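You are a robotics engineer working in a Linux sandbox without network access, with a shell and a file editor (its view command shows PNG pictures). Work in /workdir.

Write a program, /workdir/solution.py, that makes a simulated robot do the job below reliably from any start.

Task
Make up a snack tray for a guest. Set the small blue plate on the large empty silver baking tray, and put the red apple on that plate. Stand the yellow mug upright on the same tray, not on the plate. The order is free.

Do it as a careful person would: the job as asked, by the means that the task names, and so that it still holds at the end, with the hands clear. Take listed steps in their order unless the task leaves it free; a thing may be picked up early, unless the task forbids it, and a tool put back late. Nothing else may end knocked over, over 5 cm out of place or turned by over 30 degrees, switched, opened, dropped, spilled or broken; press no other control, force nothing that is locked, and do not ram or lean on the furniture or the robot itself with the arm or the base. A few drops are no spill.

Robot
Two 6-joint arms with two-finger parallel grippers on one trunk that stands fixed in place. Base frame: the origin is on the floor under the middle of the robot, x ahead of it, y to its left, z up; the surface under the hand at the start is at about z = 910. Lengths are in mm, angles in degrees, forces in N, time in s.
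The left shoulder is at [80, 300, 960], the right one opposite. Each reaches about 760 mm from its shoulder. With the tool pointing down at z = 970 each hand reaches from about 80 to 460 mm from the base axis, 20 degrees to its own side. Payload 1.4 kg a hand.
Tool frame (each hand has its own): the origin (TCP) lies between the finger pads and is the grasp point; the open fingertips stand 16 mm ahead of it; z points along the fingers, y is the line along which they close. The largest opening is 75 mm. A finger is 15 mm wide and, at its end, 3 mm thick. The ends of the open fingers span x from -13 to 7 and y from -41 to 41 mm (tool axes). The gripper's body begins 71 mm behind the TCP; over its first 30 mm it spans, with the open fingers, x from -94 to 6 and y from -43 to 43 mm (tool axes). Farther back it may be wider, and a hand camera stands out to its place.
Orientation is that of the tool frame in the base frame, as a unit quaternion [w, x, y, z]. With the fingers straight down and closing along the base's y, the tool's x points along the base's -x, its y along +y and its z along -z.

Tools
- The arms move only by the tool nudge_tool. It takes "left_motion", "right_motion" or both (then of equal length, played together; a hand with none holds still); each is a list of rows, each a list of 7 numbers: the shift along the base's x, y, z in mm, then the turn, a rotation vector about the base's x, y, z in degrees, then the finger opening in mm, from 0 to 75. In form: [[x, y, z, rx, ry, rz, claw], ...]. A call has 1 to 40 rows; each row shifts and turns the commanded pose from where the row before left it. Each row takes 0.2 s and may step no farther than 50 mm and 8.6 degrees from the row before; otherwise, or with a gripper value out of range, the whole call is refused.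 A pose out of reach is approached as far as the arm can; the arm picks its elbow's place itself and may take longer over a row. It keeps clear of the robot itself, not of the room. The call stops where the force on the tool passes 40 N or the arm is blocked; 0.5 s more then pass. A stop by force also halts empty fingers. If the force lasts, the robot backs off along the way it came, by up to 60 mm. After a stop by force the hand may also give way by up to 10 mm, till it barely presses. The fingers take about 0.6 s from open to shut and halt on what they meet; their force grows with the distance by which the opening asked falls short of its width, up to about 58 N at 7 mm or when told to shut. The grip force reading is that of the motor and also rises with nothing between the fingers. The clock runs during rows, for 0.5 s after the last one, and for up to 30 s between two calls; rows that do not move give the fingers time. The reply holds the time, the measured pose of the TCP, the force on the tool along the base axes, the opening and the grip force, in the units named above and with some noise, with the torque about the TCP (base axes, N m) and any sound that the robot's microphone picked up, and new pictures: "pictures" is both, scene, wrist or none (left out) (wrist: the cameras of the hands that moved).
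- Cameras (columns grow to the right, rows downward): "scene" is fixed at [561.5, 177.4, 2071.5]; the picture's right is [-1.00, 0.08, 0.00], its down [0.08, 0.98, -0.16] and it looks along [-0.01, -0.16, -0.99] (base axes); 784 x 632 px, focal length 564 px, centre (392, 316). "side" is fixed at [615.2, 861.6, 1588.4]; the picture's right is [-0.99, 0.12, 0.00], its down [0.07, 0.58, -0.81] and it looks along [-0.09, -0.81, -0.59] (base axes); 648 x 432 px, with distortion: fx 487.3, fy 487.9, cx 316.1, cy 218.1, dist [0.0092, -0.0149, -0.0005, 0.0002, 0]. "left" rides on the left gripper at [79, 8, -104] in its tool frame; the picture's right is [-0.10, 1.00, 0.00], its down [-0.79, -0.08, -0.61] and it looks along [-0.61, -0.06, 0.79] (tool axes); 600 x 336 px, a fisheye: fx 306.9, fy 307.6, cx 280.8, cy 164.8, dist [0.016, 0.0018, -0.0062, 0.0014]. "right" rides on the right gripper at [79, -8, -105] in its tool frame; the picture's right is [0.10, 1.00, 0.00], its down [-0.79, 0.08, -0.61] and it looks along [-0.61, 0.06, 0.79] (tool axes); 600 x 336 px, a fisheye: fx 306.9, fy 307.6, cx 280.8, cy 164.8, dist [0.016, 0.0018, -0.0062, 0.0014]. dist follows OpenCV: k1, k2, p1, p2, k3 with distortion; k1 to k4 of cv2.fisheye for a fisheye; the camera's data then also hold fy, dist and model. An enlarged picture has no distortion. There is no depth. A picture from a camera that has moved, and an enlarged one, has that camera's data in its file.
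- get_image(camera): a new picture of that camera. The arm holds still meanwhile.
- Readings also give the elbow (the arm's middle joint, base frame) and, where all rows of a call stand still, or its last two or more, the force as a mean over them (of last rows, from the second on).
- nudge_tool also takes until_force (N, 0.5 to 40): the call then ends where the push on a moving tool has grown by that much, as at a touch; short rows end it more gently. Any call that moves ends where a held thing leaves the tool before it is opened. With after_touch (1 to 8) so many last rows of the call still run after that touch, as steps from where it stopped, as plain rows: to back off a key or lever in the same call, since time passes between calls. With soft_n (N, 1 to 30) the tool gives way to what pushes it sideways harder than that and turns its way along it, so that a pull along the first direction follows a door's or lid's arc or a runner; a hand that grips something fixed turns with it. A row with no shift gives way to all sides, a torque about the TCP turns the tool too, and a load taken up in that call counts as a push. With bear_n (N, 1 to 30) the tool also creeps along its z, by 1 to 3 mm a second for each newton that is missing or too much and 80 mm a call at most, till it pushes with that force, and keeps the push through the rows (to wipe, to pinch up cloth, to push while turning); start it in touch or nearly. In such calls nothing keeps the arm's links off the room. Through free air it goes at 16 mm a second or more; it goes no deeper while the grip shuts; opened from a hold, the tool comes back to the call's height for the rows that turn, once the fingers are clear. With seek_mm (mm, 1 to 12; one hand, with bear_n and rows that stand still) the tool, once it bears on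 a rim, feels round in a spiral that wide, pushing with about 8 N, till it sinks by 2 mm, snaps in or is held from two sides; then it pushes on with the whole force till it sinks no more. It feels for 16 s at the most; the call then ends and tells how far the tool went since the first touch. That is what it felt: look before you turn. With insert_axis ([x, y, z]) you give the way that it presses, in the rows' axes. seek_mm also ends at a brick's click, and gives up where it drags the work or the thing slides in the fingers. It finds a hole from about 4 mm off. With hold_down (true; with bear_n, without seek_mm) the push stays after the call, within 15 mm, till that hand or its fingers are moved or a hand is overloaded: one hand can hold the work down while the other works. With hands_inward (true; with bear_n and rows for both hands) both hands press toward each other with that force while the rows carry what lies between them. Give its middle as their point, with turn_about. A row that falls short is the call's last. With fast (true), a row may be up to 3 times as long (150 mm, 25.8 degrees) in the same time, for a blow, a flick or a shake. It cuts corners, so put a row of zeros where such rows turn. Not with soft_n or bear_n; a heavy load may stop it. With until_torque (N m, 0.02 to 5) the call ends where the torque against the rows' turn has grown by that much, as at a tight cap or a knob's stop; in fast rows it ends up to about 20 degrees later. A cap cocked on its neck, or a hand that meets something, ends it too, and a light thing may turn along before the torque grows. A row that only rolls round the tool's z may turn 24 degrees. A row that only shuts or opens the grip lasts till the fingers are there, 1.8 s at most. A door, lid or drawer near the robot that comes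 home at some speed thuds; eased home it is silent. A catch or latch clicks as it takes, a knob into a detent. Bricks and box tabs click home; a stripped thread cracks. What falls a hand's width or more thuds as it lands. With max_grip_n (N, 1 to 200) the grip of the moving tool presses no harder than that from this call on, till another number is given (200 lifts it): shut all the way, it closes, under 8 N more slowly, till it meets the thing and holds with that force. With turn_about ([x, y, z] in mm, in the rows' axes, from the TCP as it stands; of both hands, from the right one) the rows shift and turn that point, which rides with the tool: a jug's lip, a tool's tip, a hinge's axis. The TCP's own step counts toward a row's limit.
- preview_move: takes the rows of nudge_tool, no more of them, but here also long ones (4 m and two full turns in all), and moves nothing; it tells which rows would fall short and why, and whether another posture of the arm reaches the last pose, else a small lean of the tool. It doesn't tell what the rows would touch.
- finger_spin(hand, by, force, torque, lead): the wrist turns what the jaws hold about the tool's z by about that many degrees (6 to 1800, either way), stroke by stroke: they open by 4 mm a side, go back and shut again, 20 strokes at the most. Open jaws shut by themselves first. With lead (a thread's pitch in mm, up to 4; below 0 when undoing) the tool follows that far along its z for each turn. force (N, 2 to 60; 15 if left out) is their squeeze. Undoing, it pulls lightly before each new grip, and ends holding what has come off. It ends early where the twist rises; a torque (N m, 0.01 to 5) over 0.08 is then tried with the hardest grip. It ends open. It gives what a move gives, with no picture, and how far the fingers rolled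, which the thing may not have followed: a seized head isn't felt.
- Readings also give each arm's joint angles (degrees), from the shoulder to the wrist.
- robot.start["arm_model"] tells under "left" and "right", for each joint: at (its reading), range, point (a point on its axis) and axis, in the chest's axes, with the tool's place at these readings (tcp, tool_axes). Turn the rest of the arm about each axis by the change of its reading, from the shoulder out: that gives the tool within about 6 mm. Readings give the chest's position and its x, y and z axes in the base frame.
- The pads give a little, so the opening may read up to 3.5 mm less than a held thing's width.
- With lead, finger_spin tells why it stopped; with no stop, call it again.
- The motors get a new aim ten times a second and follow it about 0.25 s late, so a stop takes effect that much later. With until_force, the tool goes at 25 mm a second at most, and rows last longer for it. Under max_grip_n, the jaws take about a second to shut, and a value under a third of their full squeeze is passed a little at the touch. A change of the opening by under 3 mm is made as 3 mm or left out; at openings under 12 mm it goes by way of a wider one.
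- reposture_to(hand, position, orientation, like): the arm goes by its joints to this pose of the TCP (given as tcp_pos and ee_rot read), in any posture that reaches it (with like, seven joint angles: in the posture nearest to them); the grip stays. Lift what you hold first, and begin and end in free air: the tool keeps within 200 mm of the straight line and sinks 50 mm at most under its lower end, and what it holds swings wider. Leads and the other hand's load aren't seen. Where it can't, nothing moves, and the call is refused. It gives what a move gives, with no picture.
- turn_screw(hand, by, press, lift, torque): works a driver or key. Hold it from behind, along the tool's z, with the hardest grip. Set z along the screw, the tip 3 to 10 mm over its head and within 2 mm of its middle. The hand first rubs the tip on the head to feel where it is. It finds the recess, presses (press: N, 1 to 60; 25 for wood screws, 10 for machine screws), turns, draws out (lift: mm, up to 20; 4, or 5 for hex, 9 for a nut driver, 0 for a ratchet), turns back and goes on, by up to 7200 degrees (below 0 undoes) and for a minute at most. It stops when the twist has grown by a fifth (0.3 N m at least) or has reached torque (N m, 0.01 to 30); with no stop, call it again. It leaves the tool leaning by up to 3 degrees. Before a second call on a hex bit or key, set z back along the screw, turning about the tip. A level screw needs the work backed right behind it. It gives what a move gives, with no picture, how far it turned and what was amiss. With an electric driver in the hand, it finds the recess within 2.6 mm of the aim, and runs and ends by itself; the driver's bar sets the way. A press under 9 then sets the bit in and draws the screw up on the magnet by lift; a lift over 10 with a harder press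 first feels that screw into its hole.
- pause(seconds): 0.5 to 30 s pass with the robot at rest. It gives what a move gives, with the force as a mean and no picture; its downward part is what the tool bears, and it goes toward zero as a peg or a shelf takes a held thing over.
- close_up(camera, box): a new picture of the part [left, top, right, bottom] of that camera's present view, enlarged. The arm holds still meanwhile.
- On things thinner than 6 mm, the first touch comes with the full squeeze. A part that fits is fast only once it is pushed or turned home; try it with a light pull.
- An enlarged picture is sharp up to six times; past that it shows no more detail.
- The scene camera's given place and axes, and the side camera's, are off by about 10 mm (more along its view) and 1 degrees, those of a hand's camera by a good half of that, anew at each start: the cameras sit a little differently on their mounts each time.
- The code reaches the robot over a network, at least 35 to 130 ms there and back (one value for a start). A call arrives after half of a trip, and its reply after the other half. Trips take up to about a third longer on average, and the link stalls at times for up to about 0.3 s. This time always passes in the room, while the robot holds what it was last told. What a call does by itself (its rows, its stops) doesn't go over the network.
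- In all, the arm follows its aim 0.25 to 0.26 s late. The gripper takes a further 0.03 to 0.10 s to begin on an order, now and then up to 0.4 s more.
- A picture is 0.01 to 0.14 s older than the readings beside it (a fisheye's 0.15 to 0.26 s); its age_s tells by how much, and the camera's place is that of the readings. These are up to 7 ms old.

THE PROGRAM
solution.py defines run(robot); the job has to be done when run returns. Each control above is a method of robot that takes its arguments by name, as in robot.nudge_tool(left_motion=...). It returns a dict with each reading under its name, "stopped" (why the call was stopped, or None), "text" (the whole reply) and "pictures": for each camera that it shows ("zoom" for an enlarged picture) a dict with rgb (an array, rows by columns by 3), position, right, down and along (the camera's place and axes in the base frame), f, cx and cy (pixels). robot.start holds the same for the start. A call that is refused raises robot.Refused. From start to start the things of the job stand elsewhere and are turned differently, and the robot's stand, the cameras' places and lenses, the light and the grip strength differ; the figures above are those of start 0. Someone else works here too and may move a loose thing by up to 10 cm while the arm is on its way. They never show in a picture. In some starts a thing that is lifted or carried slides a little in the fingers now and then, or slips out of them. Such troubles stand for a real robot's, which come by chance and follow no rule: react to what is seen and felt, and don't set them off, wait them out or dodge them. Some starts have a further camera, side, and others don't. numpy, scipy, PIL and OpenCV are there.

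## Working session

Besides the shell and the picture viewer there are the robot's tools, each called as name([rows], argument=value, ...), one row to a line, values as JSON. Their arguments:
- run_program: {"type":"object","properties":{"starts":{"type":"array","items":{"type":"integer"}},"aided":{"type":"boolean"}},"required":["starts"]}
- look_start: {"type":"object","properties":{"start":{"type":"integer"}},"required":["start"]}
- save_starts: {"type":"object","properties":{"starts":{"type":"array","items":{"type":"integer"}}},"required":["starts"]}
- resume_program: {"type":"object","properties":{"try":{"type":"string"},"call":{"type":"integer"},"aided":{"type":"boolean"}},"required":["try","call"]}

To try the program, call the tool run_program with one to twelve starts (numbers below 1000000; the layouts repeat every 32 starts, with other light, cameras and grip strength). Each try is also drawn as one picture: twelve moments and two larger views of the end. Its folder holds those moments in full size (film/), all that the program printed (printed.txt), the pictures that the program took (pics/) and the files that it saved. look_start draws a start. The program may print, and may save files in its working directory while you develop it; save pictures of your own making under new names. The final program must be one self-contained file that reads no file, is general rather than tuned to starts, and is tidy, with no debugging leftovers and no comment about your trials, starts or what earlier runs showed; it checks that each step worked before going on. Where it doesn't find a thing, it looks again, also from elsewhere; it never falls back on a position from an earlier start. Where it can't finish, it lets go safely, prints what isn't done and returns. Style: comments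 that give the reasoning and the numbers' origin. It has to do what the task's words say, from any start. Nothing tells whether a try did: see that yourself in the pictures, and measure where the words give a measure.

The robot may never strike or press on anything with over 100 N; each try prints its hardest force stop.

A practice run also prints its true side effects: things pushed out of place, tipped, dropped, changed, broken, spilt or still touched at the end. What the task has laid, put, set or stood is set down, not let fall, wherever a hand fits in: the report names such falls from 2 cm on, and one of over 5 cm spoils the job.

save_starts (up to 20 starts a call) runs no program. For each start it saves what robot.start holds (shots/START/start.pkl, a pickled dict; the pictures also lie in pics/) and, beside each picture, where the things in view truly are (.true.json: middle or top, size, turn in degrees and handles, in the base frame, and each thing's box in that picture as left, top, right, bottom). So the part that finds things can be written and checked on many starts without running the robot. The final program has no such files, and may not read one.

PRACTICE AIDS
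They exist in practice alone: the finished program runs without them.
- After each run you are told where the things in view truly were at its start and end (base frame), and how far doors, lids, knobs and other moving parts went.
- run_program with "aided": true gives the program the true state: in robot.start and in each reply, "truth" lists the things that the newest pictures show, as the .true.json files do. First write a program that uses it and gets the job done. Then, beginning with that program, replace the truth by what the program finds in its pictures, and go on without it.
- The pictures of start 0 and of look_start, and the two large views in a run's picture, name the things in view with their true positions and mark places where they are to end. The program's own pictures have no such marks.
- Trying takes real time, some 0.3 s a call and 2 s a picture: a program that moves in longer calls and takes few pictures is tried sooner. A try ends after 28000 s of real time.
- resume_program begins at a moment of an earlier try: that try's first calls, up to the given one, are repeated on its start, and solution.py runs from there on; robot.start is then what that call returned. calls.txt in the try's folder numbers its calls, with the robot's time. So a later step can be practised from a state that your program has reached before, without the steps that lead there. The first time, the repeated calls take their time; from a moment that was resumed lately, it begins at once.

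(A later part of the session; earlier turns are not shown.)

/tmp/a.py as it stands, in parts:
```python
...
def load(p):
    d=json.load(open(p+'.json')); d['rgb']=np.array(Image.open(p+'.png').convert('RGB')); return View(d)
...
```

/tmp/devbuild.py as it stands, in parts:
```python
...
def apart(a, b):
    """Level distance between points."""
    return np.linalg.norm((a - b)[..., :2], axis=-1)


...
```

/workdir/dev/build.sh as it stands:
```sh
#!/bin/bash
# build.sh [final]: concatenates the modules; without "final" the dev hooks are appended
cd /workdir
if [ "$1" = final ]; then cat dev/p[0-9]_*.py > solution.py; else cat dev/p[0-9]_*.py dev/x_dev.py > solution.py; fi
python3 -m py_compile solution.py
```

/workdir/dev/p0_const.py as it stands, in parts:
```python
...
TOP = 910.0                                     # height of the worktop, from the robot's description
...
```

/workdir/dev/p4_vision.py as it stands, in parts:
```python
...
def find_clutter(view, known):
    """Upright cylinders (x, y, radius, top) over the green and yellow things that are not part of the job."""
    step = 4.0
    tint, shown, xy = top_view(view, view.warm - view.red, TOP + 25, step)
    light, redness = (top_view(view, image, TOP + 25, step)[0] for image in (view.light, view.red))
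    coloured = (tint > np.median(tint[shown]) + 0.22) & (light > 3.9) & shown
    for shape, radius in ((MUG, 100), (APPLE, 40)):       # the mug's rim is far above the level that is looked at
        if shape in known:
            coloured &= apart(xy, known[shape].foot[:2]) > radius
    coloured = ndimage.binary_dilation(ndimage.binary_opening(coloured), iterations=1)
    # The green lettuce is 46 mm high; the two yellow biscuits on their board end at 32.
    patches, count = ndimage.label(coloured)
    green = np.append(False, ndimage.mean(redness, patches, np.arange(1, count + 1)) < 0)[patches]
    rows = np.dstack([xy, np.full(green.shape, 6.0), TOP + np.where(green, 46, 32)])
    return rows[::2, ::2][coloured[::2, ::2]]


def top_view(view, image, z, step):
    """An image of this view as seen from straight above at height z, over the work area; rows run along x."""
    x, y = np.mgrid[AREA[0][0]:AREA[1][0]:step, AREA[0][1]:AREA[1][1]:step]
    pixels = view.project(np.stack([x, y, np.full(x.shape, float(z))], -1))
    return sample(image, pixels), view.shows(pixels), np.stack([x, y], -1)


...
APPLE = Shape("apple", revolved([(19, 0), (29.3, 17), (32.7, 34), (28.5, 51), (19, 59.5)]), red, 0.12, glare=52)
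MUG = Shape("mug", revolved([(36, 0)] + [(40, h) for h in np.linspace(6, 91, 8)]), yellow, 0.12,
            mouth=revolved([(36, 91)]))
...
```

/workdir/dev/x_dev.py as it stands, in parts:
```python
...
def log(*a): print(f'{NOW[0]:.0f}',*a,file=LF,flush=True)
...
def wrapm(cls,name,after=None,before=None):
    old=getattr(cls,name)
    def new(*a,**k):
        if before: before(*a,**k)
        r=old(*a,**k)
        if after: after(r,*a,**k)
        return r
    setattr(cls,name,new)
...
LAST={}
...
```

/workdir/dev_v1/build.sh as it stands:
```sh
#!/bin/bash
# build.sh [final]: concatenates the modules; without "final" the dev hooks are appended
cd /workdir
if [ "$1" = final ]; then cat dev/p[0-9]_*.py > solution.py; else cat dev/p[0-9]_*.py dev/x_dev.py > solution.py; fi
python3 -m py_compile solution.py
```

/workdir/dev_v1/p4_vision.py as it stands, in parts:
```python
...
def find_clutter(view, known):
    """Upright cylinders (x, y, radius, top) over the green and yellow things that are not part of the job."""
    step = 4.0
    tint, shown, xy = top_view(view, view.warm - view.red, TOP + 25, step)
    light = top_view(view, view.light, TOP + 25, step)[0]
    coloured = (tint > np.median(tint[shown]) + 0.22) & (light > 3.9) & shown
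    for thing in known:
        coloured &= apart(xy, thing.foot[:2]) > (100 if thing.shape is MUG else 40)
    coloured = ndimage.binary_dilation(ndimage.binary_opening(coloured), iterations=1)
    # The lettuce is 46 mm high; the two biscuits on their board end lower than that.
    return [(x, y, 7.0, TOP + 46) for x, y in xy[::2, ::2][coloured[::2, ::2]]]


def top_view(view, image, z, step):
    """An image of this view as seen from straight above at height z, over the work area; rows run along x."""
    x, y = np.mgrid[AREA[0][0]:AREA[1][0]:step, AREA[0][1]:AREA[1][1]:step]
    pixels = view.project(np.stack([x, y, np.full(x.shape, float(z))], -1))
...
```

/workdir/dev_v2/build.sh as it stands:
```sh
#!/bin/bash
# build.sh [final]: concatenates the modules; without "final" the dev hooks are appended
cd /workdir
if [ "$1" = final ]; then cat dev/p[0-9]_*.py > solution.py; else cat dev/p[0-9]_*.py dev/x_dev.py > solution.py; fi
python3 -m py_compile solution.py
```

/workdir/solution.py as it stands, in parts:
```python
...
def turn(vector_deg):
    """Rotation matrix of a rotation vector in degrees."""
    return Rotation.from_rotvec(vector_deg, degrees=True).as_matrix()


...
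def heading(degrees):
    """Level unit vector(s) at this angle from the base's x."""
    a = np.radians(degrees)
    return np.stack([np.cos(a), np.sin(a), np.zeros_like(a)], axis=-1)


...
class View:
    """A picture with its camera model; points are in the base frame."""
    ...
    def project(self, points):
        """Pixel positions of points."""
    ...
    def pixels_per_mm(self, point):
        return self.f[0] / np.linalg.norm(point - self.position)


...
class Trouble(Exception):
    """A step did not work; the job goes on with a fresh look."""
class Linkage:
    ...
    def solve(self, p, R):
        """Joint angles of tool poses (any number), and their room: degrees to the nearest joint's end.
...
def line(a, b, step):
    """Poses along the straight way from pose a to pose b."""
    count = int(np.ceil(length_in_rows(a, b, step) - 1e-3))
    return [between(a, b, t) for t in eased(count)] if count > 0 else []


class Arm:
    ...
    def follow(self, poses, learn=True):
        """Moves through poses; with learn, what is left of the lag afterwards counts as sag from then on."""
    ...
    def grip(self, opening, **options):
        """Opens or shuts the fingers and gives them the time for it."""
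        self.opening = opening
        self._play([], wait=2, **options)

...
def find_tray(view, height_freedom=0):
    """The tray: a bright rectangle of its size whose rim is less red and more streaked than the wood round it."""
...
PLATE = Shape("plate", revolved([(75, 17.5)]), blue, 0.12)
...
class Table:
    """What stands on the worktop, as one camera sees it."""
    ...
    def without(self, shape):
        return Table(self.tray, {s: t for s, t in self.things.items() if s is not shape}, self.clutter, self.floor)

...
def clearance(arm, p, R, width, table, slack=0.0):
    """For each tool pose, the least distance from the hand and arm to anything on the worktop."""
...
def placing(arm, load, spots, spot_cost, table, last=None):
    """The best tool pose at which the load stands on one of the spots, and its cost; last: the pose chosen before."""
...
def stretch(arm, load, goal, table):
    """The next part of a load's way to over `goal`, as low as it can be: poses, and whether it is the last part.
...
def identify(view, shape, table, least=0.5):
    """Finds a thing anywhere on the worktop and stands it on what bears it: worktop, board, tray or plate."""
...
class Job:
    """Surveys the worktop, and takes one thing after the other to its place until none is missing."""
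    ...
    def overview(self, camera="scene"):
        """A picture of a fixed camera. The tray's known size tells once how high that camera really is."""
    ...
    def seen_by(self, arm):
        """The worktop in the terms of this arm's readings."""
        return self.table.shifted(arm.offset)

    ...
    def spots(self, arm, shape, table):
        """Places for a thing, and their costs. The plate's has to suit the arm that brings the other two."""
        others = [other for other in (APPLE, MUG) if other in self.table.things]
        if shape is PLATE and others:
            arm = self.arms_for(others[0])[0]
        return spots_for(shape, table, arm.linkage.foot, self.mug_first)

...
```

```bash
cd /workdir; python3 - <<'E'
p='dev/p4_vision.py'; s=open(p).read()
old=s[s.index('    light, redness = (top_view'):s.index('def top_view(')]
new='''    light = top_view(view, view.light, TOP + 25, step)[0]
    coloured = (tint > np.median(tint[shown]) + 0.22) & (light > 3.9) & shown
    for shape, radius in ((MUG, 100), (APPLE, 40)):       # the mug's rim is far above the level that is looked at
        if shape in known:
            coloured &= apart(xy, known[shape].foot[:2]) > radius
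    coloured = ndimage.binary_dilation(ndimage.binary_opening(coloured), iterations=1)
    # All are taken to be as high as the tallest, the lettuce.
    rows = np.dstack([xy, np.full(coloured.shape, 6.0), np.full(coloured.shape, TOP + 46)])
    return rows[::2, ::2][coloured[::2, ::2]]


'''
s=s.replace(old,new); open(p,'w').write(s)
E
for r in 035_start432 034_start393 029_start424 034_start457 034_start489; do echo == $r; grep -n -B9 -A7 "left the tool\|slipped" runs/$r/log.txt | cut -c1-210 | grep -v "PLAN\|offset" | head -24; done
```

```text
== 035_start432
44-97  v13 locate apple [729.4 137.  928.6] d [-8.8  0.1 18.6] up [-0. -0.] m0.89 v1.00 tool [-4.7 -4.2 82.3] w74.9 
47-101  v14 locate apple [729.7 135.9 929.7] d [ 0.3 -1.1  1.2] up [-0. -0.] m0.88 v1.00 tool [-0.7 -2.3 93.3] w74.9 
48-103  v15 locate apple [728.3 138.5 927.6] d [-1.4  2.6 -2.1] up [ 0. -0.] m0.91 v1.00 tool [ 5.4 -0.1 54.6] w74.9 
49-105  v16 locate apple [728.1 139.1 926.8] d [-0.2  0.6 -0.8] up [ 0. -0.] m0.80 v1.00 tool [ 2.7 -0.7 29.9] w74.9 
51-109    apple in tool [0.9 0.3 7.3]
52-110    grip 0.0 66.3 28.9 [722.4 140.8 961. ]
53:118    TEXT ['stopped in row 12 (left hand): the held thing left the tool; the commanded pose is now the measured one']
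54:118 TROUBLE the left arm stopped: stopped in row 12 (left hand): the held thing left the tool; the commanded pose is now the measured one
55-118 recover at [ 677.1   45.4 1008.6] 21.8 
56-119    grip 75.0 74.6 0.1 [ 677.4   45.8 1010.4]
57-126    move 20 to [ 222.4  393.8 1064.4] tilt 35.0 err [0.6 0.6 3.2] zmax 1106.0
58-126 recovered 
59-126 v17 SURVEY tray [ 594.2 -138.6  910. ] 2 m1.00 | plate [ 618.9 -114.6  914. ] m0.99 | mug [446.4 297.3 910. ] m0.88 h135 | apple [722.5  76.6 910. ] m1.00 clutter 122
61-134    move 20 to [ 649.   132.  1022.4] tilt 60.0 err [  0.4   1.1 -10.7] zmax 1111.0
== 034_start393
50-102  v16 locate apple [780.5 253.4 939.9] d [-1.   0.6  1.2] up [-0. -0.] m0.88 v1.00 tool [ 0.9 -0.6 94.1] w75.0 T[783. 256. 940.] tilt0 yaw80
51-104  v17 locate apple [778.7 252.9 937.6] d [-1.8 -0.5 -2.3] up [-0.  0.] m0.81 v1.00 tool [ 5.7 -2.9 57.7] w75.0 T[783. 256. 940.] tilt0 yaw80
52-106  v18 locate apple [776.3 253.7 936.9] d [-2.4  0.8 -0.7] up [-0. -0.] m0.68 v1.00 tool [ 4.2 -1.3 30.4] w75.0 T[783. 256. 940.] tilt0 yaw80
54-108    settle [748.  259.6 981.7] err [ 0.5  0.  -4.5] [0.2 0.3 0.1] sag [-0.1 -0.6 -0.2  0.  -0.  -0. ]
55-110    settle [767.7 254.8 973.1] err [ 0.7 -1.1  3.4] [ 0.  -0.4  0.1] sag [ 0.   0.4 -0.1  0.4 -0.1  0.1]
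56-110    apple in tool [ 6.1 -2.  10.9]
57-112    grip 0.0 62.1 28.7 [767.8 254.3 973. ]
58:122    TEXT ['stopped in row 23 (left hand): the held thing left the tool; the commanded pose is now the measured one']
59:122 TROUBLE the left arm stopped: stopped in row 23 (left hand): the held thing left the tool; the commanded pose is now the measured one
60-122 recover at [ 668.2  217.  1018.6] 5.1 T[753. 247. 941.] tilt87 yaw139
61-123    grip 75.0 75.0 0.0 [ 668.2  217.3 1018.6]
62-128    move 15 to [ 222.6  393.8 1064.3] tilt 34.0 err [2.  2.7 3.1] zmax 1084.0
63-128 recovered T[753. 247. 941.] tilt87 yaw139
64-128 v19 SURVEY tray [527.5 105.4 910. ] 85 m1.00 | plate [560.  187.4 914. ] m0.89 | mug [538.  447.6 910. ] m0.81 h20 | apple [753.7 258.7 910. ] m1.00 clutter 135
66-136    move 17 to [ 666.3  265.7 1035.3] tilt 60.0 err [-2.5 -4.6 -5.9] zmax 1107.0
== 029_start424
57-138  v19 locate apple [681.3 327.9 919.6] d [0.5 8.2 9.4] up [ 0. -0.] m0.91 v1.00 tool [-1.6 14.2 93.2] w75.0 
60-142  v20 locate apple [680.1 331.5 919.5] d [-1.2  3.5 -0.1] up [ 0. -0.] m0.91 v1.00 tool [-0.7  3.9 90.9] w75.0 
61-146  v21 locate apple [679.8 329.6 918.2] d [-0.4 -1.9 -1.3] up [ 0. -0.] m0.92 v1.00 tool [ 1.7 -1.5 53.3] w75.0 
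62-148  v22 locate apple [679.5 328.7 918.2] d [-0.2 -0.9  0. ] up [ 0. -0.] m0.91 v1.00 tool [-0.7 -1.  28.6] w75.0 
64-149    apple in tool [-1.1  0.8  4.9]
65-151    grip 0.0 63.3 28.5 [675.9 327.6 950.8]
66:156    TEXT ['stopped in row 1 (left hand): the held thing left the tool; the commanded pose is now the measured one']
67:156 TROUBLE the left arm stopped: stopped in row 1 (left hand): the held thing left the tool; the commanded pose is now the measured one
68-156 recover at [685.7 326.6 990.7] 18.3 
69-158    grip 75.0 75.0 0.1 [685.7 328.9 990.8]
70-164    move 16 to [ 222.6  393.9 1064.3] tilt 34.0 err [ 0.2 -0.2  2. ] zmax 1106.0
71-164 recovered 
72-164 v23 SURVEY tray [566.1  64.5 910. ] -15 m1.00 | plate [605.2  83.9 914. ] m0.93 | mug [443.5  52.  914. ] m0.90 h-135 | apple [670.1 316.4 910. ] m1.00 clutter 139
74-172    move 15 to [ 607.1  337.3 1023.7] tilt 51.0 err [-1.1  3.3 -6.8] zmax 1104.0
== 034_start457
72-156  v21 locate mug [552.4 445.5 926.1] d [-4.1  0.5 -1.1] up [-6.  -1.8] m0.87 v0.82 tool [ 39.1  40.6 103.8] w39.8 T[536.2 435.5 956. ] tilt0 yaw21
73-158  v22 locate mug [549.9 444.8 925.5] d [-2.5 -0.6 -0.6] up [-5.7 -2. ] m0.83 v0.81 tool [30.7 36.9 71.6] w39.8 T[536.2 435.5 956. ] tilt0 yaw21
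75-164    grip 0.0 6.1 51.3 [540.8 402.6 999. ]
76-168  v23 locate mug [545.1 440.9 946.8] d [-1.7  1.5  4.1] up [-3.8 -2.5] m0.81 v0.68 tool [13.9 37.3 27.2] w6.1 T[535.1 433.8 978. ] tilt1 yaw20
77-171    move 11 to [ 521.   302.1 1046.4] tilt 37.0 err [ 0.8 -1.2  1.9] zmax 1046.0
78-172  v24 locate mug [531.2 339.6 972.8] d [-0.1  0.5  0.1] up [-3.3 -2. ] m0.80 v0.68 tool [14.1 37.5 27. ] w6.1 T[ 521.4  337.3 1004. ] tilt2 yaw12
79:175    TEXT ['stopped in row 9 (left hand): the held thing left the tool; the commanded pose is now the measured one']
80:175 TROUBLE the left arm stopped: stopped in row 9 (left hand): the held thing left the tool; the commanded pose is now the measured one
81-175 recover at [ 508.2  203.7 1062.4] 0.0 T[513.1 260.8 967. ] tilt31 yaw20
82-176    grip 40.0 40.0 0.1 [ 508.2  203.9 1062.4]
83-181    move 14 to [ 222.7  393.9 1064.3] tilt 33.0 err [-2.2 -0.8  4.3] zmax 1141.0
84-181 recovered T[513.1 260.8 967. ] tilt31 yaw20
85-181 v25 SURVEY tray [518.   87.4 910. ] 85 m0.88 | plate [545.1 156.4 914. ] m0.74 | mug [507.3 277.2 914. ] m0.56 h5 | apple [553.2 152.9 919. ] m1.00 clutter 139
87-188    move 13 to [ 503.7  253.2 1107.8] tilt 36.0 err [26.2 -4.9  4.3] zmax 1149.0
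== 034_start489
54-136    move 12 to [ 509.6  395.1 1113.7] tilt 34.0 err [ 2.1  3.6 -2.6] zmax 1153.0
55-138  v16 locate mug [551.1 445.  926.8] d [25.8  5.5 -9.9] up [-3.7 -2.5] m0.95 v0.79 tool [ 38.5  31.6 142. ] w40.1 T[536.2 435.5 956. ] tilt0 yaw21
58-142  v17 locate mug [550.7 449.6 925. ] d [-0.3  4.6 -1.7] up [-4.7 -2.5] m0.86 v0.82 tool [ 35.9 -33.4 108.3] w40.1 T[536.2 435.5 956. ] tilt0 yaw21
59-145  v18 locate mug [548.9 448.  924. ] d [-1.8 -1.6 -1.1] up [-4.9 -2.8] m0.84 v0.80 tool [ 30.5 -38.5  70.4] w40.1 T[536.2 435.5 956. ] tilt0 yaw21
61-149    grip 0.0 7.6 51.2 [ 521.2  475.8 1001.9]
62-154  v19 locate mug [547.5 448.7 947.1] d [-1.7  0.3  0.7] up [-3.6 -2.7] m0.77 v0.66 tool [ 15.  -37.2  29.4] w7.6 T[538.7 438.4 977. ] tilt1 yaw25
63:156    TEXT ['stopped in row 5 (left hand): the held thing left the tool; the commanded pose is now the measured one']
64:156 TROUBLE the left arm stopped: stopped in row 5 (left hand): the held thing left the tool; the commanded pose is now the measured one
65-156 recover at [ 526.7  474.1 1068.5] 0.0 T[518.8 462.7 956. ] tilt0 yaw17
66-157    grip 40.0 40.0 0.0 [ 526.8  473.9 1068.6]
67-162    move 13 to [ 222.6  393.9 1064.4] tilt 33.0 err [-0.6 -0.7  6.6] zmax 1150.0
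68-162 recovered T[518.8 462.7 956. ] tilt0 yaw17
69-162 v20 SURVEY tray [531.9  86.3 910. ] 85 m0.99 | plate [550.6 174.4 914. ] m0.98 | mug [521.3 457.3 910. ] m0.98 h15 | apple [558.  169.4 919. ] m1.00 clutter 130
71-169    move 12 to [ 518.7  430.6 1100.9] tilt 34.0 err [ 1.5  2.3 -4.6] zmax 1147.0
```

```bash
cd /workdir; grep -n "11[0-9]\.[0-9] s\|12[0-9]\.[0-9] s" runs/035_start432/calls.txt; grep -n "12[0-9]\.[0-9] s" runs/034_start393/calls.txt; cat dev/x_drop.py; cat dev/x_base.py | head -30; ls runs/035_start432/pics | grep -c side; ls runs/034_start393/pics | grep -c side
```

```text
74:74 110.2 s nudge_tool
75:75 111.1 s nudge_tool
76:76 112.3 s nudge_tool
77:77 113.0 s nudge_tool
78:78 113.8 s nudge_tool
79:79 117.9 s nudge_tool
80:80 119.3 s nudge_tool
81:81 121.0 s nudge_tool
82:82 125.6 s nudge_tool
83:83 125.7 s get_image
82:82 121.5 s nudge_tool
83:83 122.9 s nudge_tool
84:84 124.7 s nudge_tool
85:85 128.2 s nudge_tool
86:86 128.3 s get_image

# ---- drop test ----
_deliver=Job.deliver
DROPPED=set()
def deliver(job,arm,load):
    rng=np.random.default_rng(int(job.robot.start['pictures']['scene']['rgb'].sum())+len(DROPPED))
    old=arm.follow
    if load.shape not in DROPPED:
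        DROPPED.add(load.shape); depth=rng.uniform(-60,60); log('DROP planned',load.shape.name,round(depth))
        def follow(poses,learn=True):
            t=job.seen_by(arm)
            ks=[k for k,q in enumerate(poses) if t.depth(load.at(*q).foot)>depth]
            if not ks: return old(poses,learn)
            del arm.follow
            old(poses[:ks[0]+1]); arm.grip(min(75,arm.width+14)); arm.grip(0.0)
            log('DROPPED',load.shape.name,arm.p,arm.width); raise Trouble('dropped')
        arm.follow=follow
    return _deliver(job,arm,load)
Job.deliver=deliver
import numpy as np, cv2, pickle
from scipy.spatial.transform import Rotation as Rot
np.set_printoptions(precision=1, suppress=True, linewidth=160)
def quat_R(q): return Rot.from_quat([q[1],q[2],q[3],q[0]]).as_matrix()
def tool_R(az, tilt, roll):
    R0=np.array([[-1.,0,0],[0,1,0],[0,0,-1]])
    return Rot.from_euler('z',az,degrees=True).as_matrix()@Rot.from_euler('y',-tilt,degrees=True).as_matrix()@R0@Rot.from_euler('z',roll,degrees=True).as_matrix()
LOG=[]
class XArm:
    def __init__(s,robot,side):
        s.r=robot; s.side=side; s.last=robot.start
        s.cp=s.p.copy(); s.cR=s.R.copy(); s.claw=s.last[side+'_gripper_width']
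    @property
    def p(s): return np.array(s.last[s.side+'_tcp_pos'])
    @property
    def R(s): return quat_R(s.last[s.side+'_ee_rot'])
    def go(s,p=None,R=None,claw=None,step=30,hold=0,pictures='none',tag='',**kw):
        p=s.cp if p is None else np.array(p,float); R=s.cR if R is None else R
        if claw is not None: s.claw=claw
        d=p-s.cp; rv=Rot.from_matrix(R@s.cR.T).as_rotvec(degrees=True)
        n=max(1,int(np.ceil(max(np.linalg.norm(d)/step,np.linalg.norm(rv)/7))))
        rows=[[*(d/n),*(rv/n),s.claw]]*n+[[0,0,0,0,0,0,s.claw]]*hold
        rows=[[float(x) for x in r] for r in rows]
        if pictures!='none': kw['pictures']=pictures
        s.last=s.r.nudge_tool(**{s.side+'_motion':rows},**kw)
        s.cp=p.copy(); s.cR=R.copy()
        e=Rot.from_matrix(s.R@R.T).as_rotvec(degrees=True)
        print(tag,s.side,'t',s.last['time_s'],'cmd',p,'err',s.p-p,e,'F',s.last[s.side+'_contact_force'],'w',s.last[s.side+'_gripper_width'],s.last[s.side+'_finger_force'],'q',s.last[s.side+'_joint angles'],s.last['stopped'])
        LOG.append(dict(s.last,tag=tag,side=s.side,cp=s.cp,cR=s.cR))
        return s.last
2
2
```

```bash
cd /workdir; cat > dev/x_zoom.py <<'E'

def run(robot):
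    job=Job(robot); job.table=None
    v=job.overview(); tray=find_tray(v); t=Table(tray,{}); a=identify(v,APPLE,t)
    for cam in ('scene','side'):
        if cam not in robot.start['pictures'] and cam=='side':
            try: robot.get_image(camera='side')
            except robot.Refused: continue
        v=View(robot.get_image(camera=cam)['pictures'][cam]); m=a.foot+APPLE.middle
        u=v.project(m); k=max(70*v.pixels_per_mm(m),30)
        z=robot.close_up(camera=cam,box=[int(u[0]-k),int(u[1]-k),int(u[0]+k),int(u[1]+k)])['pictures']['zoom']
        cv2.imwrite(f'z_{cam}.png',z['rgb'][...,::-1]); print(cam,z['rgb'].shape,z['f'],k)
E
cat dev/p[0-9]_*.py dev/x_zoom.py > solution.py
```

```text
(no output)
```

resume_program(try="035_start432", call=83)

```text
start 432: the program ran to its end; ended at 128 s after 6 calls; force stops 0; side effects: keeper tipped; picture: runs/036_start432/film.png
truly, at the start (base frame, mm): small plate middle [490.0, -401.0, 934.0], turned -5.0 degrees; baking tray middle [596.0, -121.0, 919.0], turned -178.0 degrees; eating apple middle [731.0, 139.0, 940.0], turned -58.0 degrees; mug middle [433.0, 325.0, 956.0], turned 134.0 degrees; granite worktop saver middle [580.0, -500.0, 917.0], turned -178.0 degrees; crockery cupboard left door middle [394.0, 162.0, 498.0], turned to 0.0 degrees (shut 0.0, open 100.0); sink cupboard left door middle [132.0, -712.0, 498.0], turned to 0.0 degrees (shut 0.0, open 84.0); wrapped biscuit middle [663.0, -368.0, 937.0], turned -160.0 degrees; wrapped biscuit middle [665.0, -365.0, 928.0], turned -120.0 degrees
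truly, at the end (base frame, mm): small plate middle [622.0, -97.0, 924.0], turned 30.0 degrees; baking tray middle [596.0, -121.0, 919.0], turned -178.0 degrees; eating apple middle [723.0, 94.0, 940.0], turned -57.0 degrees; mug middle [433.0, 325.0, 956.0], turned 134.0 degrees; granite worktop saver middle [580.0, -500.0, 917.0], turned -178.0 degrees
truly, parts that move: crockery cupboard left door turns from 0 (shut) to 100 (open) degrees: 0 at the start, 0 to 0 on the way, 0 at the end; sink cupboard left door turns from 0 (shut) to 84 (open) degrees: 0 at the start, 0 to 0 on the way, 0 at the end
scene (632, 784, 3) 5340.2 38.83964683374288
side (436, 648, 3) 2938.9 38.20059953184763
```

resume_program(try="034_start393", call=86)

```text
start 393: the program ran to its end; ended at 131 s after 6 calls; force stops 0; side effects: keeper tipped; picture: runs/037_start393/film.png
truly, at the start (base frame, mm): small plate middle [508.0, -397.0, 934.0], turned 128.0 degrees; baking tray middle [525.0, 95.0, 919.0], turned 85.0 degrees; eating apple middle [783.0, 256.0, 940.0], turned 80.0 degrees; mug middle [553.0, 442.0, 956.0], turned 21.0 degrees; granite worktop saver middle [580.0, -350.0, 917.0], turned -178.0 degrees; crockery cupboard left door middle [394.0, 312.0, 498.0], turned to 0.0 degrees (shut 0.0, open 100.0); sink cupboard left door middle [132.0, -562.0, 498.0], turned to 0.0 degrees (shut 0.0, open 84.0)
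truly, at the end (base frame, mm): small plate middle [558.0, 178.0, 924.0], turned 180.0 degrees; baking tray middle [525.0, 95.0, 919.0], turned 85.0 degrees; eating apple middle [753.0, 247.0, 941.0], turned 139.0 degrees; mug middle [553.0, 442.0, 956.0], turned 21.0 degrees; granite worktop saver middle [580.0, -350.0, 917.0], turned -178.0 degrees
truly, parts that move: crockery cupboard left door turns from 0 (shut) to 100 (open) degrees: 0 at the start, 0 to 0 on the way, 0 at the end; sink cupboard left door turns from 0 (shut) to 84 (open) degrees: 0 at the start, 0 to 0 on the way, 0 at the end
scene (632, 784, 3) 5393.3 31.916274895793137
side (436, 648, 3) 3564.6 30
```

resume_program(try="035_start430", call=50)

```text
start 430: the program ran to its end; ended at 72 s after 6 calls; force stops 0; side effects: biscuit was pushed out of place; picture: runs/038_start430/film.png
truly, at the start (base frame, mm): small plate middle [535.0, -430.0, 934.0], turned -37.0 degrees; baking tray middle [681.0, 1.0, 919.0], turned -170.0 degrees; eating apple middle [627.0, 387.0, 940.0], turned -26.0 degrees; mug middle [542.0, 274.0, 956.0], turned -173.0 degrees; granite worktop saver middle [580.0, -400.0, 917.0], turned -178.0 degrees; crockery cupboard left door middle [394.0, 262.0, 498.0], turned to 0.0 degrees (shut 0.0, open 100.0); sink cupboard left door middle [132.0, -612.0, 498.0], turned to 0.0 degrees (shut 0.0, open 84.0)
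truly, at the end (base frame, mm): small plate middle [694.0, 35.0, 924.0], turned 2.0 degrees; baking tray middle [681.0, 1.0, 919.0], turned -170.0 degrees; eating apple middle [627.0, 387.0, 940.0], turned -26.0 degrees; mug middle [542.0, 274.0, 956.0], turned -173.0 degrees; granite worktop saver middle [580.0, -400.0, 917.0], turned -178.0 degrees
truly, parts that move: crockery cupboard left door turns from 0 (shut) to 100 (open) degrees: 0 at the start, 0 to 0 on the way, 0 at the end; sink cupboard left door turns from 0 (shut) to 84 (open) degrees: 0 at the start, 0 to 0 on the way, 0 at the end
scene (632, 784, 3) 4986.8 36.77064809233063
side (436, 648, 3) 3823.1 34.12775063941892
```

```bash
cd /workdir; dev/build.sh; python3 - <<'E'
import cv2,numpy as np
rows=[]
for cam in ('scene','side'):
    r=[]
    for d in ('036_start432','037_start393','038_start430'):
        im=cv2.imread(f'runs/{d}/z_{cam}.png'); h,w=im.shape[:2]; k=int(h*0.32)
        r.append(cv2.resize(im[h//2-k:h//2+k,w//2-k:w//2+k],(420,420),interpolation=cv2.INTER_CUBIC))
    rows.append(np.hstack(r))
cv2.imwrite('view/a.png',np.vstack(rows))
E
```

```text
(no output)
```

View /workdir/view/a.png

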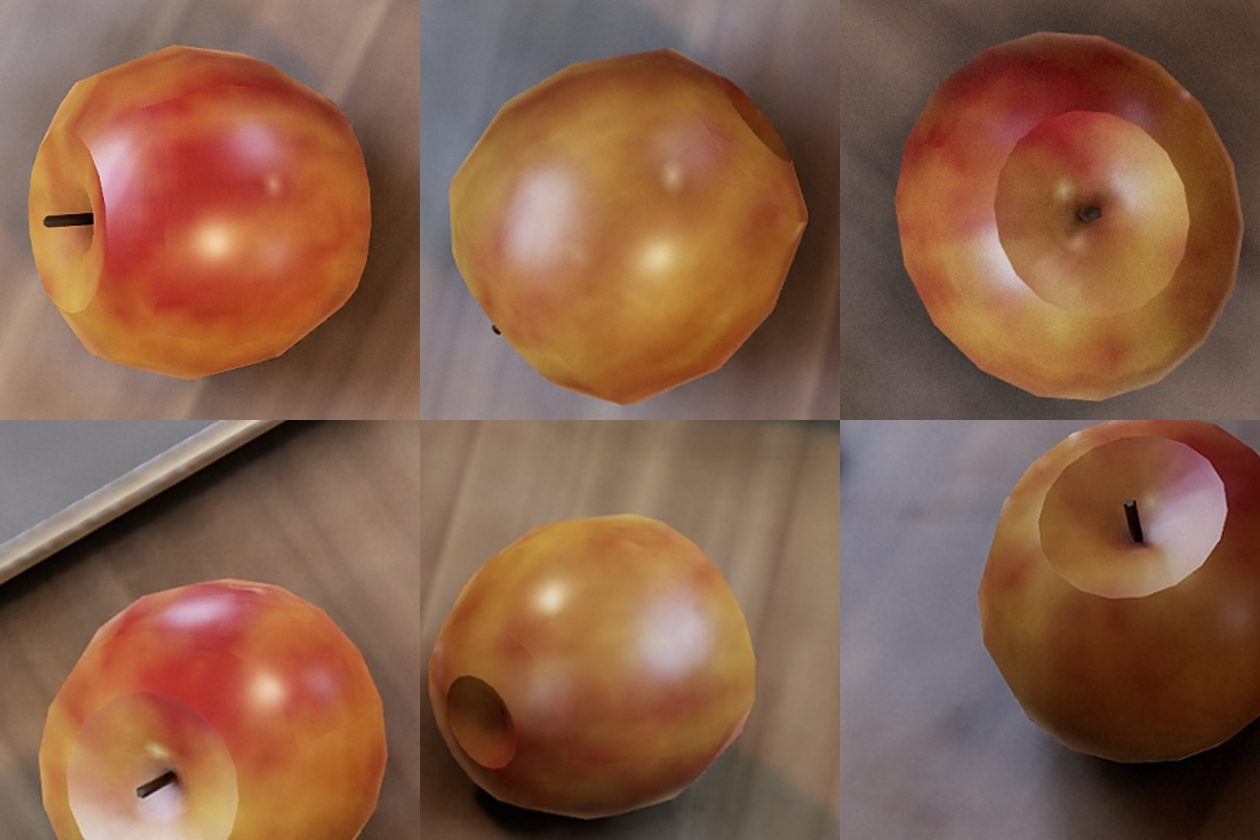

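```bash
cd /workdir; cp solution.py dev/dev_v4_build.py; cat dev/p[0-9]_*.py > dev/final_v4.py
cat > dev/x_tumble.py <<'E'

# ---- tumble test: gathers close-ups of the apple in many orientations ----
ZOOMS=[]
def _zoom(r,job):
    a=job.table.things.get(APPLE)
    if a is None: return
    v=LAST['scene']; m=a.foot+APPLE.middle; u=v.project(m); k=55*v.pixels_per_mm(m)
    rep=job.robot.close_up(camera='scene',box=[int(u[0]-k),int(u[1]-k),int(u[0]+k),int(u[1]+k)])
    t=[x for x in rep.get('truth',[]) if x['name']=='eating apple']
    ZOOMS.append(dict(pic=rep['pictures']['zoom'],rise=job.rises.get('scene',0),foot=a.foot,truth=t[0] if t else TRUTH.get('eating apple')))
    pickle.dump(ZOOMS,open('zooms.pkl','wb')); log('ZOOM',len(ZOOMS)-1,ZOOMS[-1]['truth'] and ZOOMS[-1]['truth']['tilt'])
wrapm(Job,'survey',_zoom)
_missing=Job.missing
Job.missing=lambda job: [s for s in _missing(job) if s is PLATE]+[APPLE]
_deliver=Job.deliver
def deliver(job,arm,load):
    if load.shape is not APPLE: return _deliver(job,arm,load)
    rng=np.random.default_rng(int(job.robot.start['pictures']['scene']['rgb'].sum())+len(ZOOMS))
    if len(ZOOMS)>3:
        for _ in range(4):
            table=job.seen_by(arm).without(APPLE)
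            goal=placing(arm,load,*job.spots(arm,APPLE,table),table)[0]
            path,last=stretch(arm,load,goal,table); arm.follow(path)
            if last: break
    table=job.seen_by(arm).without(APPLE)
    z=max(arm.p[2],table.floor+62)
    for _ in range(200):
        R=turn(rng.uniform(35,70)*heading(rng.uniform(0,360)))@arm.R; p=np.append(arm.p[:2],z)
        if arm.linkage.solve(p,R)[1]>3 and clearance(arm,p[None],R[None],75,table)[0]>15: break
    else: p,R=arm.pose
    arm.follow(line(arm.pose,(p,R),15)); arm.grip(75.0); raise Trouble('tumbled')
Job.deliver=deliver
E
cat dev/p[0-9]_*.py dev/x_dev.py dev/x_tumble.py > solution.py
```

```text
(no output)
```

run_program(starts=[14,46,0,3,6,12,19,23], aided=true)

```text
start 14: the program ran to its end; ended at 304 s after 185 calls; force stops 0; side effects: keeper tipped; picture: runs/039_start14/film.png
truly, at the start (base frame, mm): small plate middle [535.0, -430.0, 934.0], turned -37.0 degrees; baking tray middle [681.0, 1.0, 919.0], turned -170.0 degrees; eating apple middle [627.0, 387.0, 940.0], turned -26.0 degrees; mug middle [542.0, 274.0, 956.0], turned -173.0 degrees; granite worktop saver middle [580.0, -400.0, 917.0], turned -178.0 degrees; crockery cupboard left door middle [394.0, 262.0, 498.0], turned to 0.0 degrees (shut 0.0, open 100.0); sink cupboard left door middle [132.0, -612.0, 498.0], turned to 0.0 degrees (shut 0.0, open 84.0)
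truly, at the end (base frame, mm): small plate middle [704.0, 28.0, 924.0], turned 6.0 degrees; baking tray middle [681.0, 1.0, 919.0], turned -170.0 degrees; eating apple middle [682.0, 20.0, 950.0], turned -9.0 degrees; mug middle [542.0, 274.0, 956.0], turned -173.0 degrees; granite worktop saver middle [580.0, -400.0, 917.0], turned -178.0 degrees
truly, parts that move: crockery cupboard left door turns from 0 (shut) to 100 (open) degrees: 0 at the start, 0 to 0 on the way, 0 at the end; sink cupboard left door turns from 0 (shut) to 84 (open) degrees: 0 at the start, 0 to 0 on the way, 0 at the end
Looking again: the apple is not seen where it was
Looking again: tumbled
Looking again: tumbled
Looking again: tumbled
Looking again: the apple is not seen where it was
Looking again: the apple is not seen where it was
Looking again: tumbled
Not done: the apple is not on the plate.

start 46: the program ran to its end; ended at 334 s after 201 calls; force stops 0; side effects: keeper tipped; picture: runs/039_start46/film.png
truly, at the start (base frame, mm): small plate middle [535.0, -430.0, 934.0], turned -37.0 degrees; baking tray middle [681.0, 1.0, 919.0], turned -170.0 degrees; eating apple middle [627.0, 387.0, 940.0], turned -26.0 degrees; mug middle [542.0, 274.0, 956.0], turned -173.0 degrees; granite worktop saver middle [580.0, -400.0, 917.0], turned -178.0 degrees; crockery cupboard left door middle [394.0, 262.0, 498.0], turned to 0.0 degrees (shut 0.0, open 100.0); sink cupboard left door middle [132.0, -612.0, 498.0], turned to 0.0 degrees (shut 0.0, open 84.0)
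truly, at the end (base frame, mm): small plate middle [700.0, 25.0, 924.0], turned 1.0 degrees; baking tray middle [681.0, 1.0, 919.0], turned -170.0 degrees; eating apple middle [732.0, 17.0, 949.0], turned 6.0 degrees; mug middle [542.0, 274.0, 956.0], turned -173.0 degrees; granite worktop saver middle [580.0, -400.0, 917.0], turned -178.0 degrees
truly, parts that move: crockery cupboard left door turns from 0 (shut) to 100 (open) degrees: 0 at the start, 0 to 0 on the way, 0 at the end; sink cupboard left door turns from 0 (shut) to 84 (open) degrees: 0 at the start, 0 to 0 on the way, 0 at the end
Looking again: the plate is not seen where it was
Looking again: the right arm stopped: stopped in row 10 (right hand): the held thing left the tool; the commanded pose is now the measured one
Looking again: tumbled
Looking again: the apple is not seen where it was
Looking again: the apple is not seen where it was
Looking again: the apple is not seen where it was
Looking again: the apple is not seen where it was
Looking again: the apple is not seen where it was
Looking again: the apple is not seen where it was
Not done: the apple is not on the plate.

start 0: the program ran to its end; ended at 336 s after 221 calls; force stops 0; side effects: keeper tipped; picture: runs/039_start0/film.png
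truly, at the start (base frame, mm): small plate middle [557.0, -352.0, 934.0], turned -14.0 degrees; baking tray middle [639.0, 119.0, 919.0], turned -179.0 degrees; eating apple middle [569.0, 369.0, 940.0], turned -100.0 degrees; mug middle [449.0, 415.0, 956.0], turned 161.0 degrees; granite worktop saver middle [530.0, -350.0, 917.0], turned -178.0 degrees; teapot lid middle [578.0, -745.0, 1037.0], turned -180.0 degrees; lettuce heart middle [728.0, 420.0, 933.0], turned -180.0 degrees; teapot middle [572.0, -748.0, 969.0], turned -152.0 degrees
truly, at the end (base frame, mm): small plate middle [669.0, 122.0, 924.0], turned 7.0 degrees; baking tray middle [639.0, 119.0, 919.0], turned -179.0 degrees; eating apple middle [673.0, 143.0, 949.0], turned 150.0 degrees; mug middle [449.0, 415.0, 956.0], turned 161.0 degrees; granite worktop saver middle [530.0, -350.0, 917.0], turned -178.0 degrees
Looking again: tumbled
Looking again: tumbled
Looking again: tumbled
Looking again: the apple is not seen where it was
Looking again: tumbled
Looking again: tumbled
Looking again: the apple is not seen where it was
Not done: the apple is not on the plate.

start 3: the program ran to its end; ended at 361 s after 234 calls; force stops 0; side effects: keeper tipped; picture: runs/039_start3/film.png
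truly, at the start (base frame, mm): small plate middle [511.0, -333.0, 934.0], turned 89.0 degrees; baking tray middle [544.0, 107.0, 919.0], turned -167.0 degrees; eating apple middle [642.0, 465.0, 940.0], turned -62.0 degrees; mug middle [433.0, 380.0, 956.0], turned -133.0 degrees; granite worktop saver middle [580.0, -300.0, 917.0], turned -178.0 degrees; crockery cupboard left door middle [394.0, 362.0, 498.0], turned to 0.0 degrees (shut 0.0, open 100.0); teapot lid middle [628.0, -695.0, 1037.0], turned -180.0 degrees; teapot middle [622.0, -698.0, 969.0], turned -152.0 degrees
truly, at the end (base frame, mm): small plate middle [603.0, 145.0, 924.0], turned 119.0 degrees; baking tray middle [544.0, 107.0, 919.0], turned -167.0 degrees; eating apple middle [598.0, 124.0, 951.0], turned -48.0 degrees; mug middle [431.0, 380.0, 956.0], turned -130.0 degrees; granite worktop saver middle [580.0, -300.0, 917.0], turned -178.0 degrees
truly, parts that move: crockery cupboard left door turns from 0 (shut) to 100 (open) degrees: 0 at the start, 0 to 0 on the way, 0 at the end; pan cupboard drawer slides from 0 (shut) to 400 (open) mm: 0 at the start, 0 to 0 on the way, 0 at the end
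Looking again: tumbled
Looking again: tumbled
Looking again: tumbled
Looking again: tumbled
Looking again: the apple is not seen where it was
Looking again: tumbled
Looking again: tumbled
Not done: the apple is not on the plate.

start 6: the program ran to its end; ended at 350 s after 241 calls; force stops 0; side effects: keeper tipped; picture: runs/039_start6/film.png
truly, at the start (base frame, mm): small plate middle [479.0, -501.0, 934.0], turned 8.0 degrees; baking tray middle [538.0, 1.0, 919.0], turned 2.0 degrees; eating apple middle [688.0, 198.0, 940.0], turned -167.0 degrees; mug middle [392.0, 253.0, 956.0], turned -22.0 degrees; granite worktop saver middle [530.0, -450.0, 917.0], turned -178.0 degrees; wrapped biscuit middle [613.0, -318.0, 937.0], turned -160.0 degrees; wrapped biscuit middle [615.0, -315.0, 928.0], turned -120.0 degrees; lettuce heart middle [728.0, 320.0, 933.0], turned -180.0 degrees
truly, at the end (base frame, mm): small plate middle [590.0, 31.0, 924.0], turned 68.0 degrees; baking tray middle [538.0, 1.0, 919.0], turned 2.0 degrees; eating apple middle [607.0, 59.0, 949.0], turned 157.0 degrees; mug middle [392.0, 253.0, 956.0], turned -22.0 degrees; granite worktop saver middle [530.0, -450.0, 917.0], turned -178.0 degrees; wrapped biscuit middle [613.0, -318.0, 937.0], turned -160.0 degrees; wrapped biscuit middle [615.0, -315.0, 928.0], turned -120.0 degrees
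Looking again: tumbled
Looking again: tumbled
Looking again: the left arm stopped: stopped in row 5 (left hand): the held thing left the tool; the commanded pose is now the measured one
Looking again: tumbled
Looking again: the left arm stopped: stopped in row 9 (left hand): the held thing left the tool; the commanded pose is now the measured one
Looking again: the apple is not seen where it was
Looking again: tumbled
Not done: the apple is not on the plate.

start 12: the program ran to its end; ended at 309 s after 184 calls; force stops 0; side effects: keeper tipped; picture: runs/039_start12/film.png
truly, at the start (base frame, mm): small plate middle [529.0, -363.0, 934.0], turned 81.0 degrees; baking tray middle [629.0, 81.0, 919.0], turned 9.0 degrees; eating apple middle [617.0, 411.0, 940.0], turned 145.0 degrees; mug middle [472.0, 463.0, 956.0], turned 133.0 degrees; granite worktop saver middle [530.0, -350.0, 917.0], turned -178.0 degrees; teapot lid middle [578.0, -745.0, 1037.0], turned -180.0 degrees; lettuce heart middle [728.0, 420.0, 933.0], turned -180.0 degrees
truly, at the end (base frame, mm): small plate middle [670.0, 110.0, 924.0], turned 116.0 degrees; baking tray middle [629.0, 81.0, 919.0], turned 9.0 degrees; eating apple middle [656.0, 121.0, 949.0], turned 66.0 degrees; mug middle [456.0, 474.0, 956.0], turned 148.0 degrees; granite worktop saver middle [530.0, -350.0, 917.0], turned -178.0 degrees
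Looking again: tumbled
Looking again: the apple is not seen where it was
Looking again: the left arm stopped: stopped in row 3 (left hand): the arm was blocked (hand on something outside); the commanded pose is now the measured one
Looking again: tumbled
Looking again: the apple is not seen where it was
Looking again: the apple is not seen where it was
Looking again: the apple is not seen where it was
Not done: the apple is not on the plate.

start 19: the program ran to its end; ended at 277 s after 174 calls; force stops 0; side effects: keeper tipped; picture: runs/039_start19/film.png
truly, at the start (base frame, mm): small plate middle [467.0, -462.0, 934.0], turned -20.0 degrees; baking tray middle [634.0, -18.0, 919.0], turned -179.0 degrees; eating apple middle [560.0, 246.0, 940.0], turned 30.0 degrees; mug middle [376.0, 214.0, 956.0], turned 71.0 degrees; granite worktop saver middle [530.0, -450.0, 917.0], turned -178.0 degrees; wrapped biscuit middle [613.0, -318.0, 937.0], turned -160.0 degrees; wrapped biscuit middle [615.0, -315.0, 928.0], turned -120.0 degrees; lettuce heart middle [728.0, 320.0, 933.0], turned -180.0 degrees
truly, at the end (base frame, mm): small plate middle [667.0, 6.0, 924.0], turned 16.0 degrees; baking tray middle [634.0, -18.0, 919.0], turned -179.0 degrees; eating apple middle [643.0, -1.0, 949.0], turned -22.0 degrees; mug middle [376.0, 214.0, 956.0], turned 71.0 degrees; granite worktop saver middle [530.0, -450.0, 917.0], turned -178.0 degrees; wrapped biscuit middle [613.0, -318.0, 937.0], turned -160.0 degrees; wrapped biscuit middle [615.0, -315.0, 928.0], turned -120.0 degrees
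Looking again: tumbled
Looking again: tumbled
Looking again: the apple is not seen where it was
Looking again: tumbled
Looking again: the apple is not seen where it was
Looking again: the apple is not seen where it was
Looking again: the apple is not seen where it was
Not done: the apple is not on the plate.

start 23: the program ran to its end; ended at 344 s after 203 calls; force stops 0; side effects: keeper tipped; picture: runs/039_start23/film.png
truly, at the start (base frame, mm): small plate middle [499.0, -369.0, 934.0], turned 81.0 degrees; baking tray middle [534.0, 77.0, 919.0], turned -176.0 degrees; eating apple middle [613.0, 400.0, 940.0], turned -151.0 degrees; mug middle [484.0, 379.0, 956.0], turned 53.0 degrees; granite worktop saver middle [580.0, -300.0, 917.0], turned -178.0 degrees; crockery cupboard left door middle [394.0, 362.0, 498.0], turned to 0.0 degrees (shut 0.0, open 100.0); teapot lid middle [628.0, -695.0, 1037.0], turned -180.0 degrees; teapot middle [622.0, -698.0, 969.0], turned -152.0 degrees
truly, at the end (base frame, mm): small plate middle [597.0, 84.0, 924.0], turned 121.0 degrees; baking tray middle [534.0, 77.0, 919.0], turned -176.0 degrees; eating apple middle [595.0, 61.0, 951.0], turned -100.0 degrees; mug middle [484.0, 380.0, 956.0], turned 49.0 degrees; granite worktop saver middle [580.0, -300.0, 917.0], turned -178.0 degrees
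truly, parts that move: crockery cupboard left door turns from 0 (shut) to 100 (open) degrees: 0 at the start, 0 to 0 on the way, 0 at the end
Looking again: the plate is not seen where it was
Looking again: tumbled
Looking again: the apple is not seen where it was
Looking again: tumbled
Looking again: the apple is not seen where it was
Looking again: the apple is not seen where it was
Looking again: tumbled
Looking again: the apple is not seen where it was
Not done: the apple is not on the plate.
```

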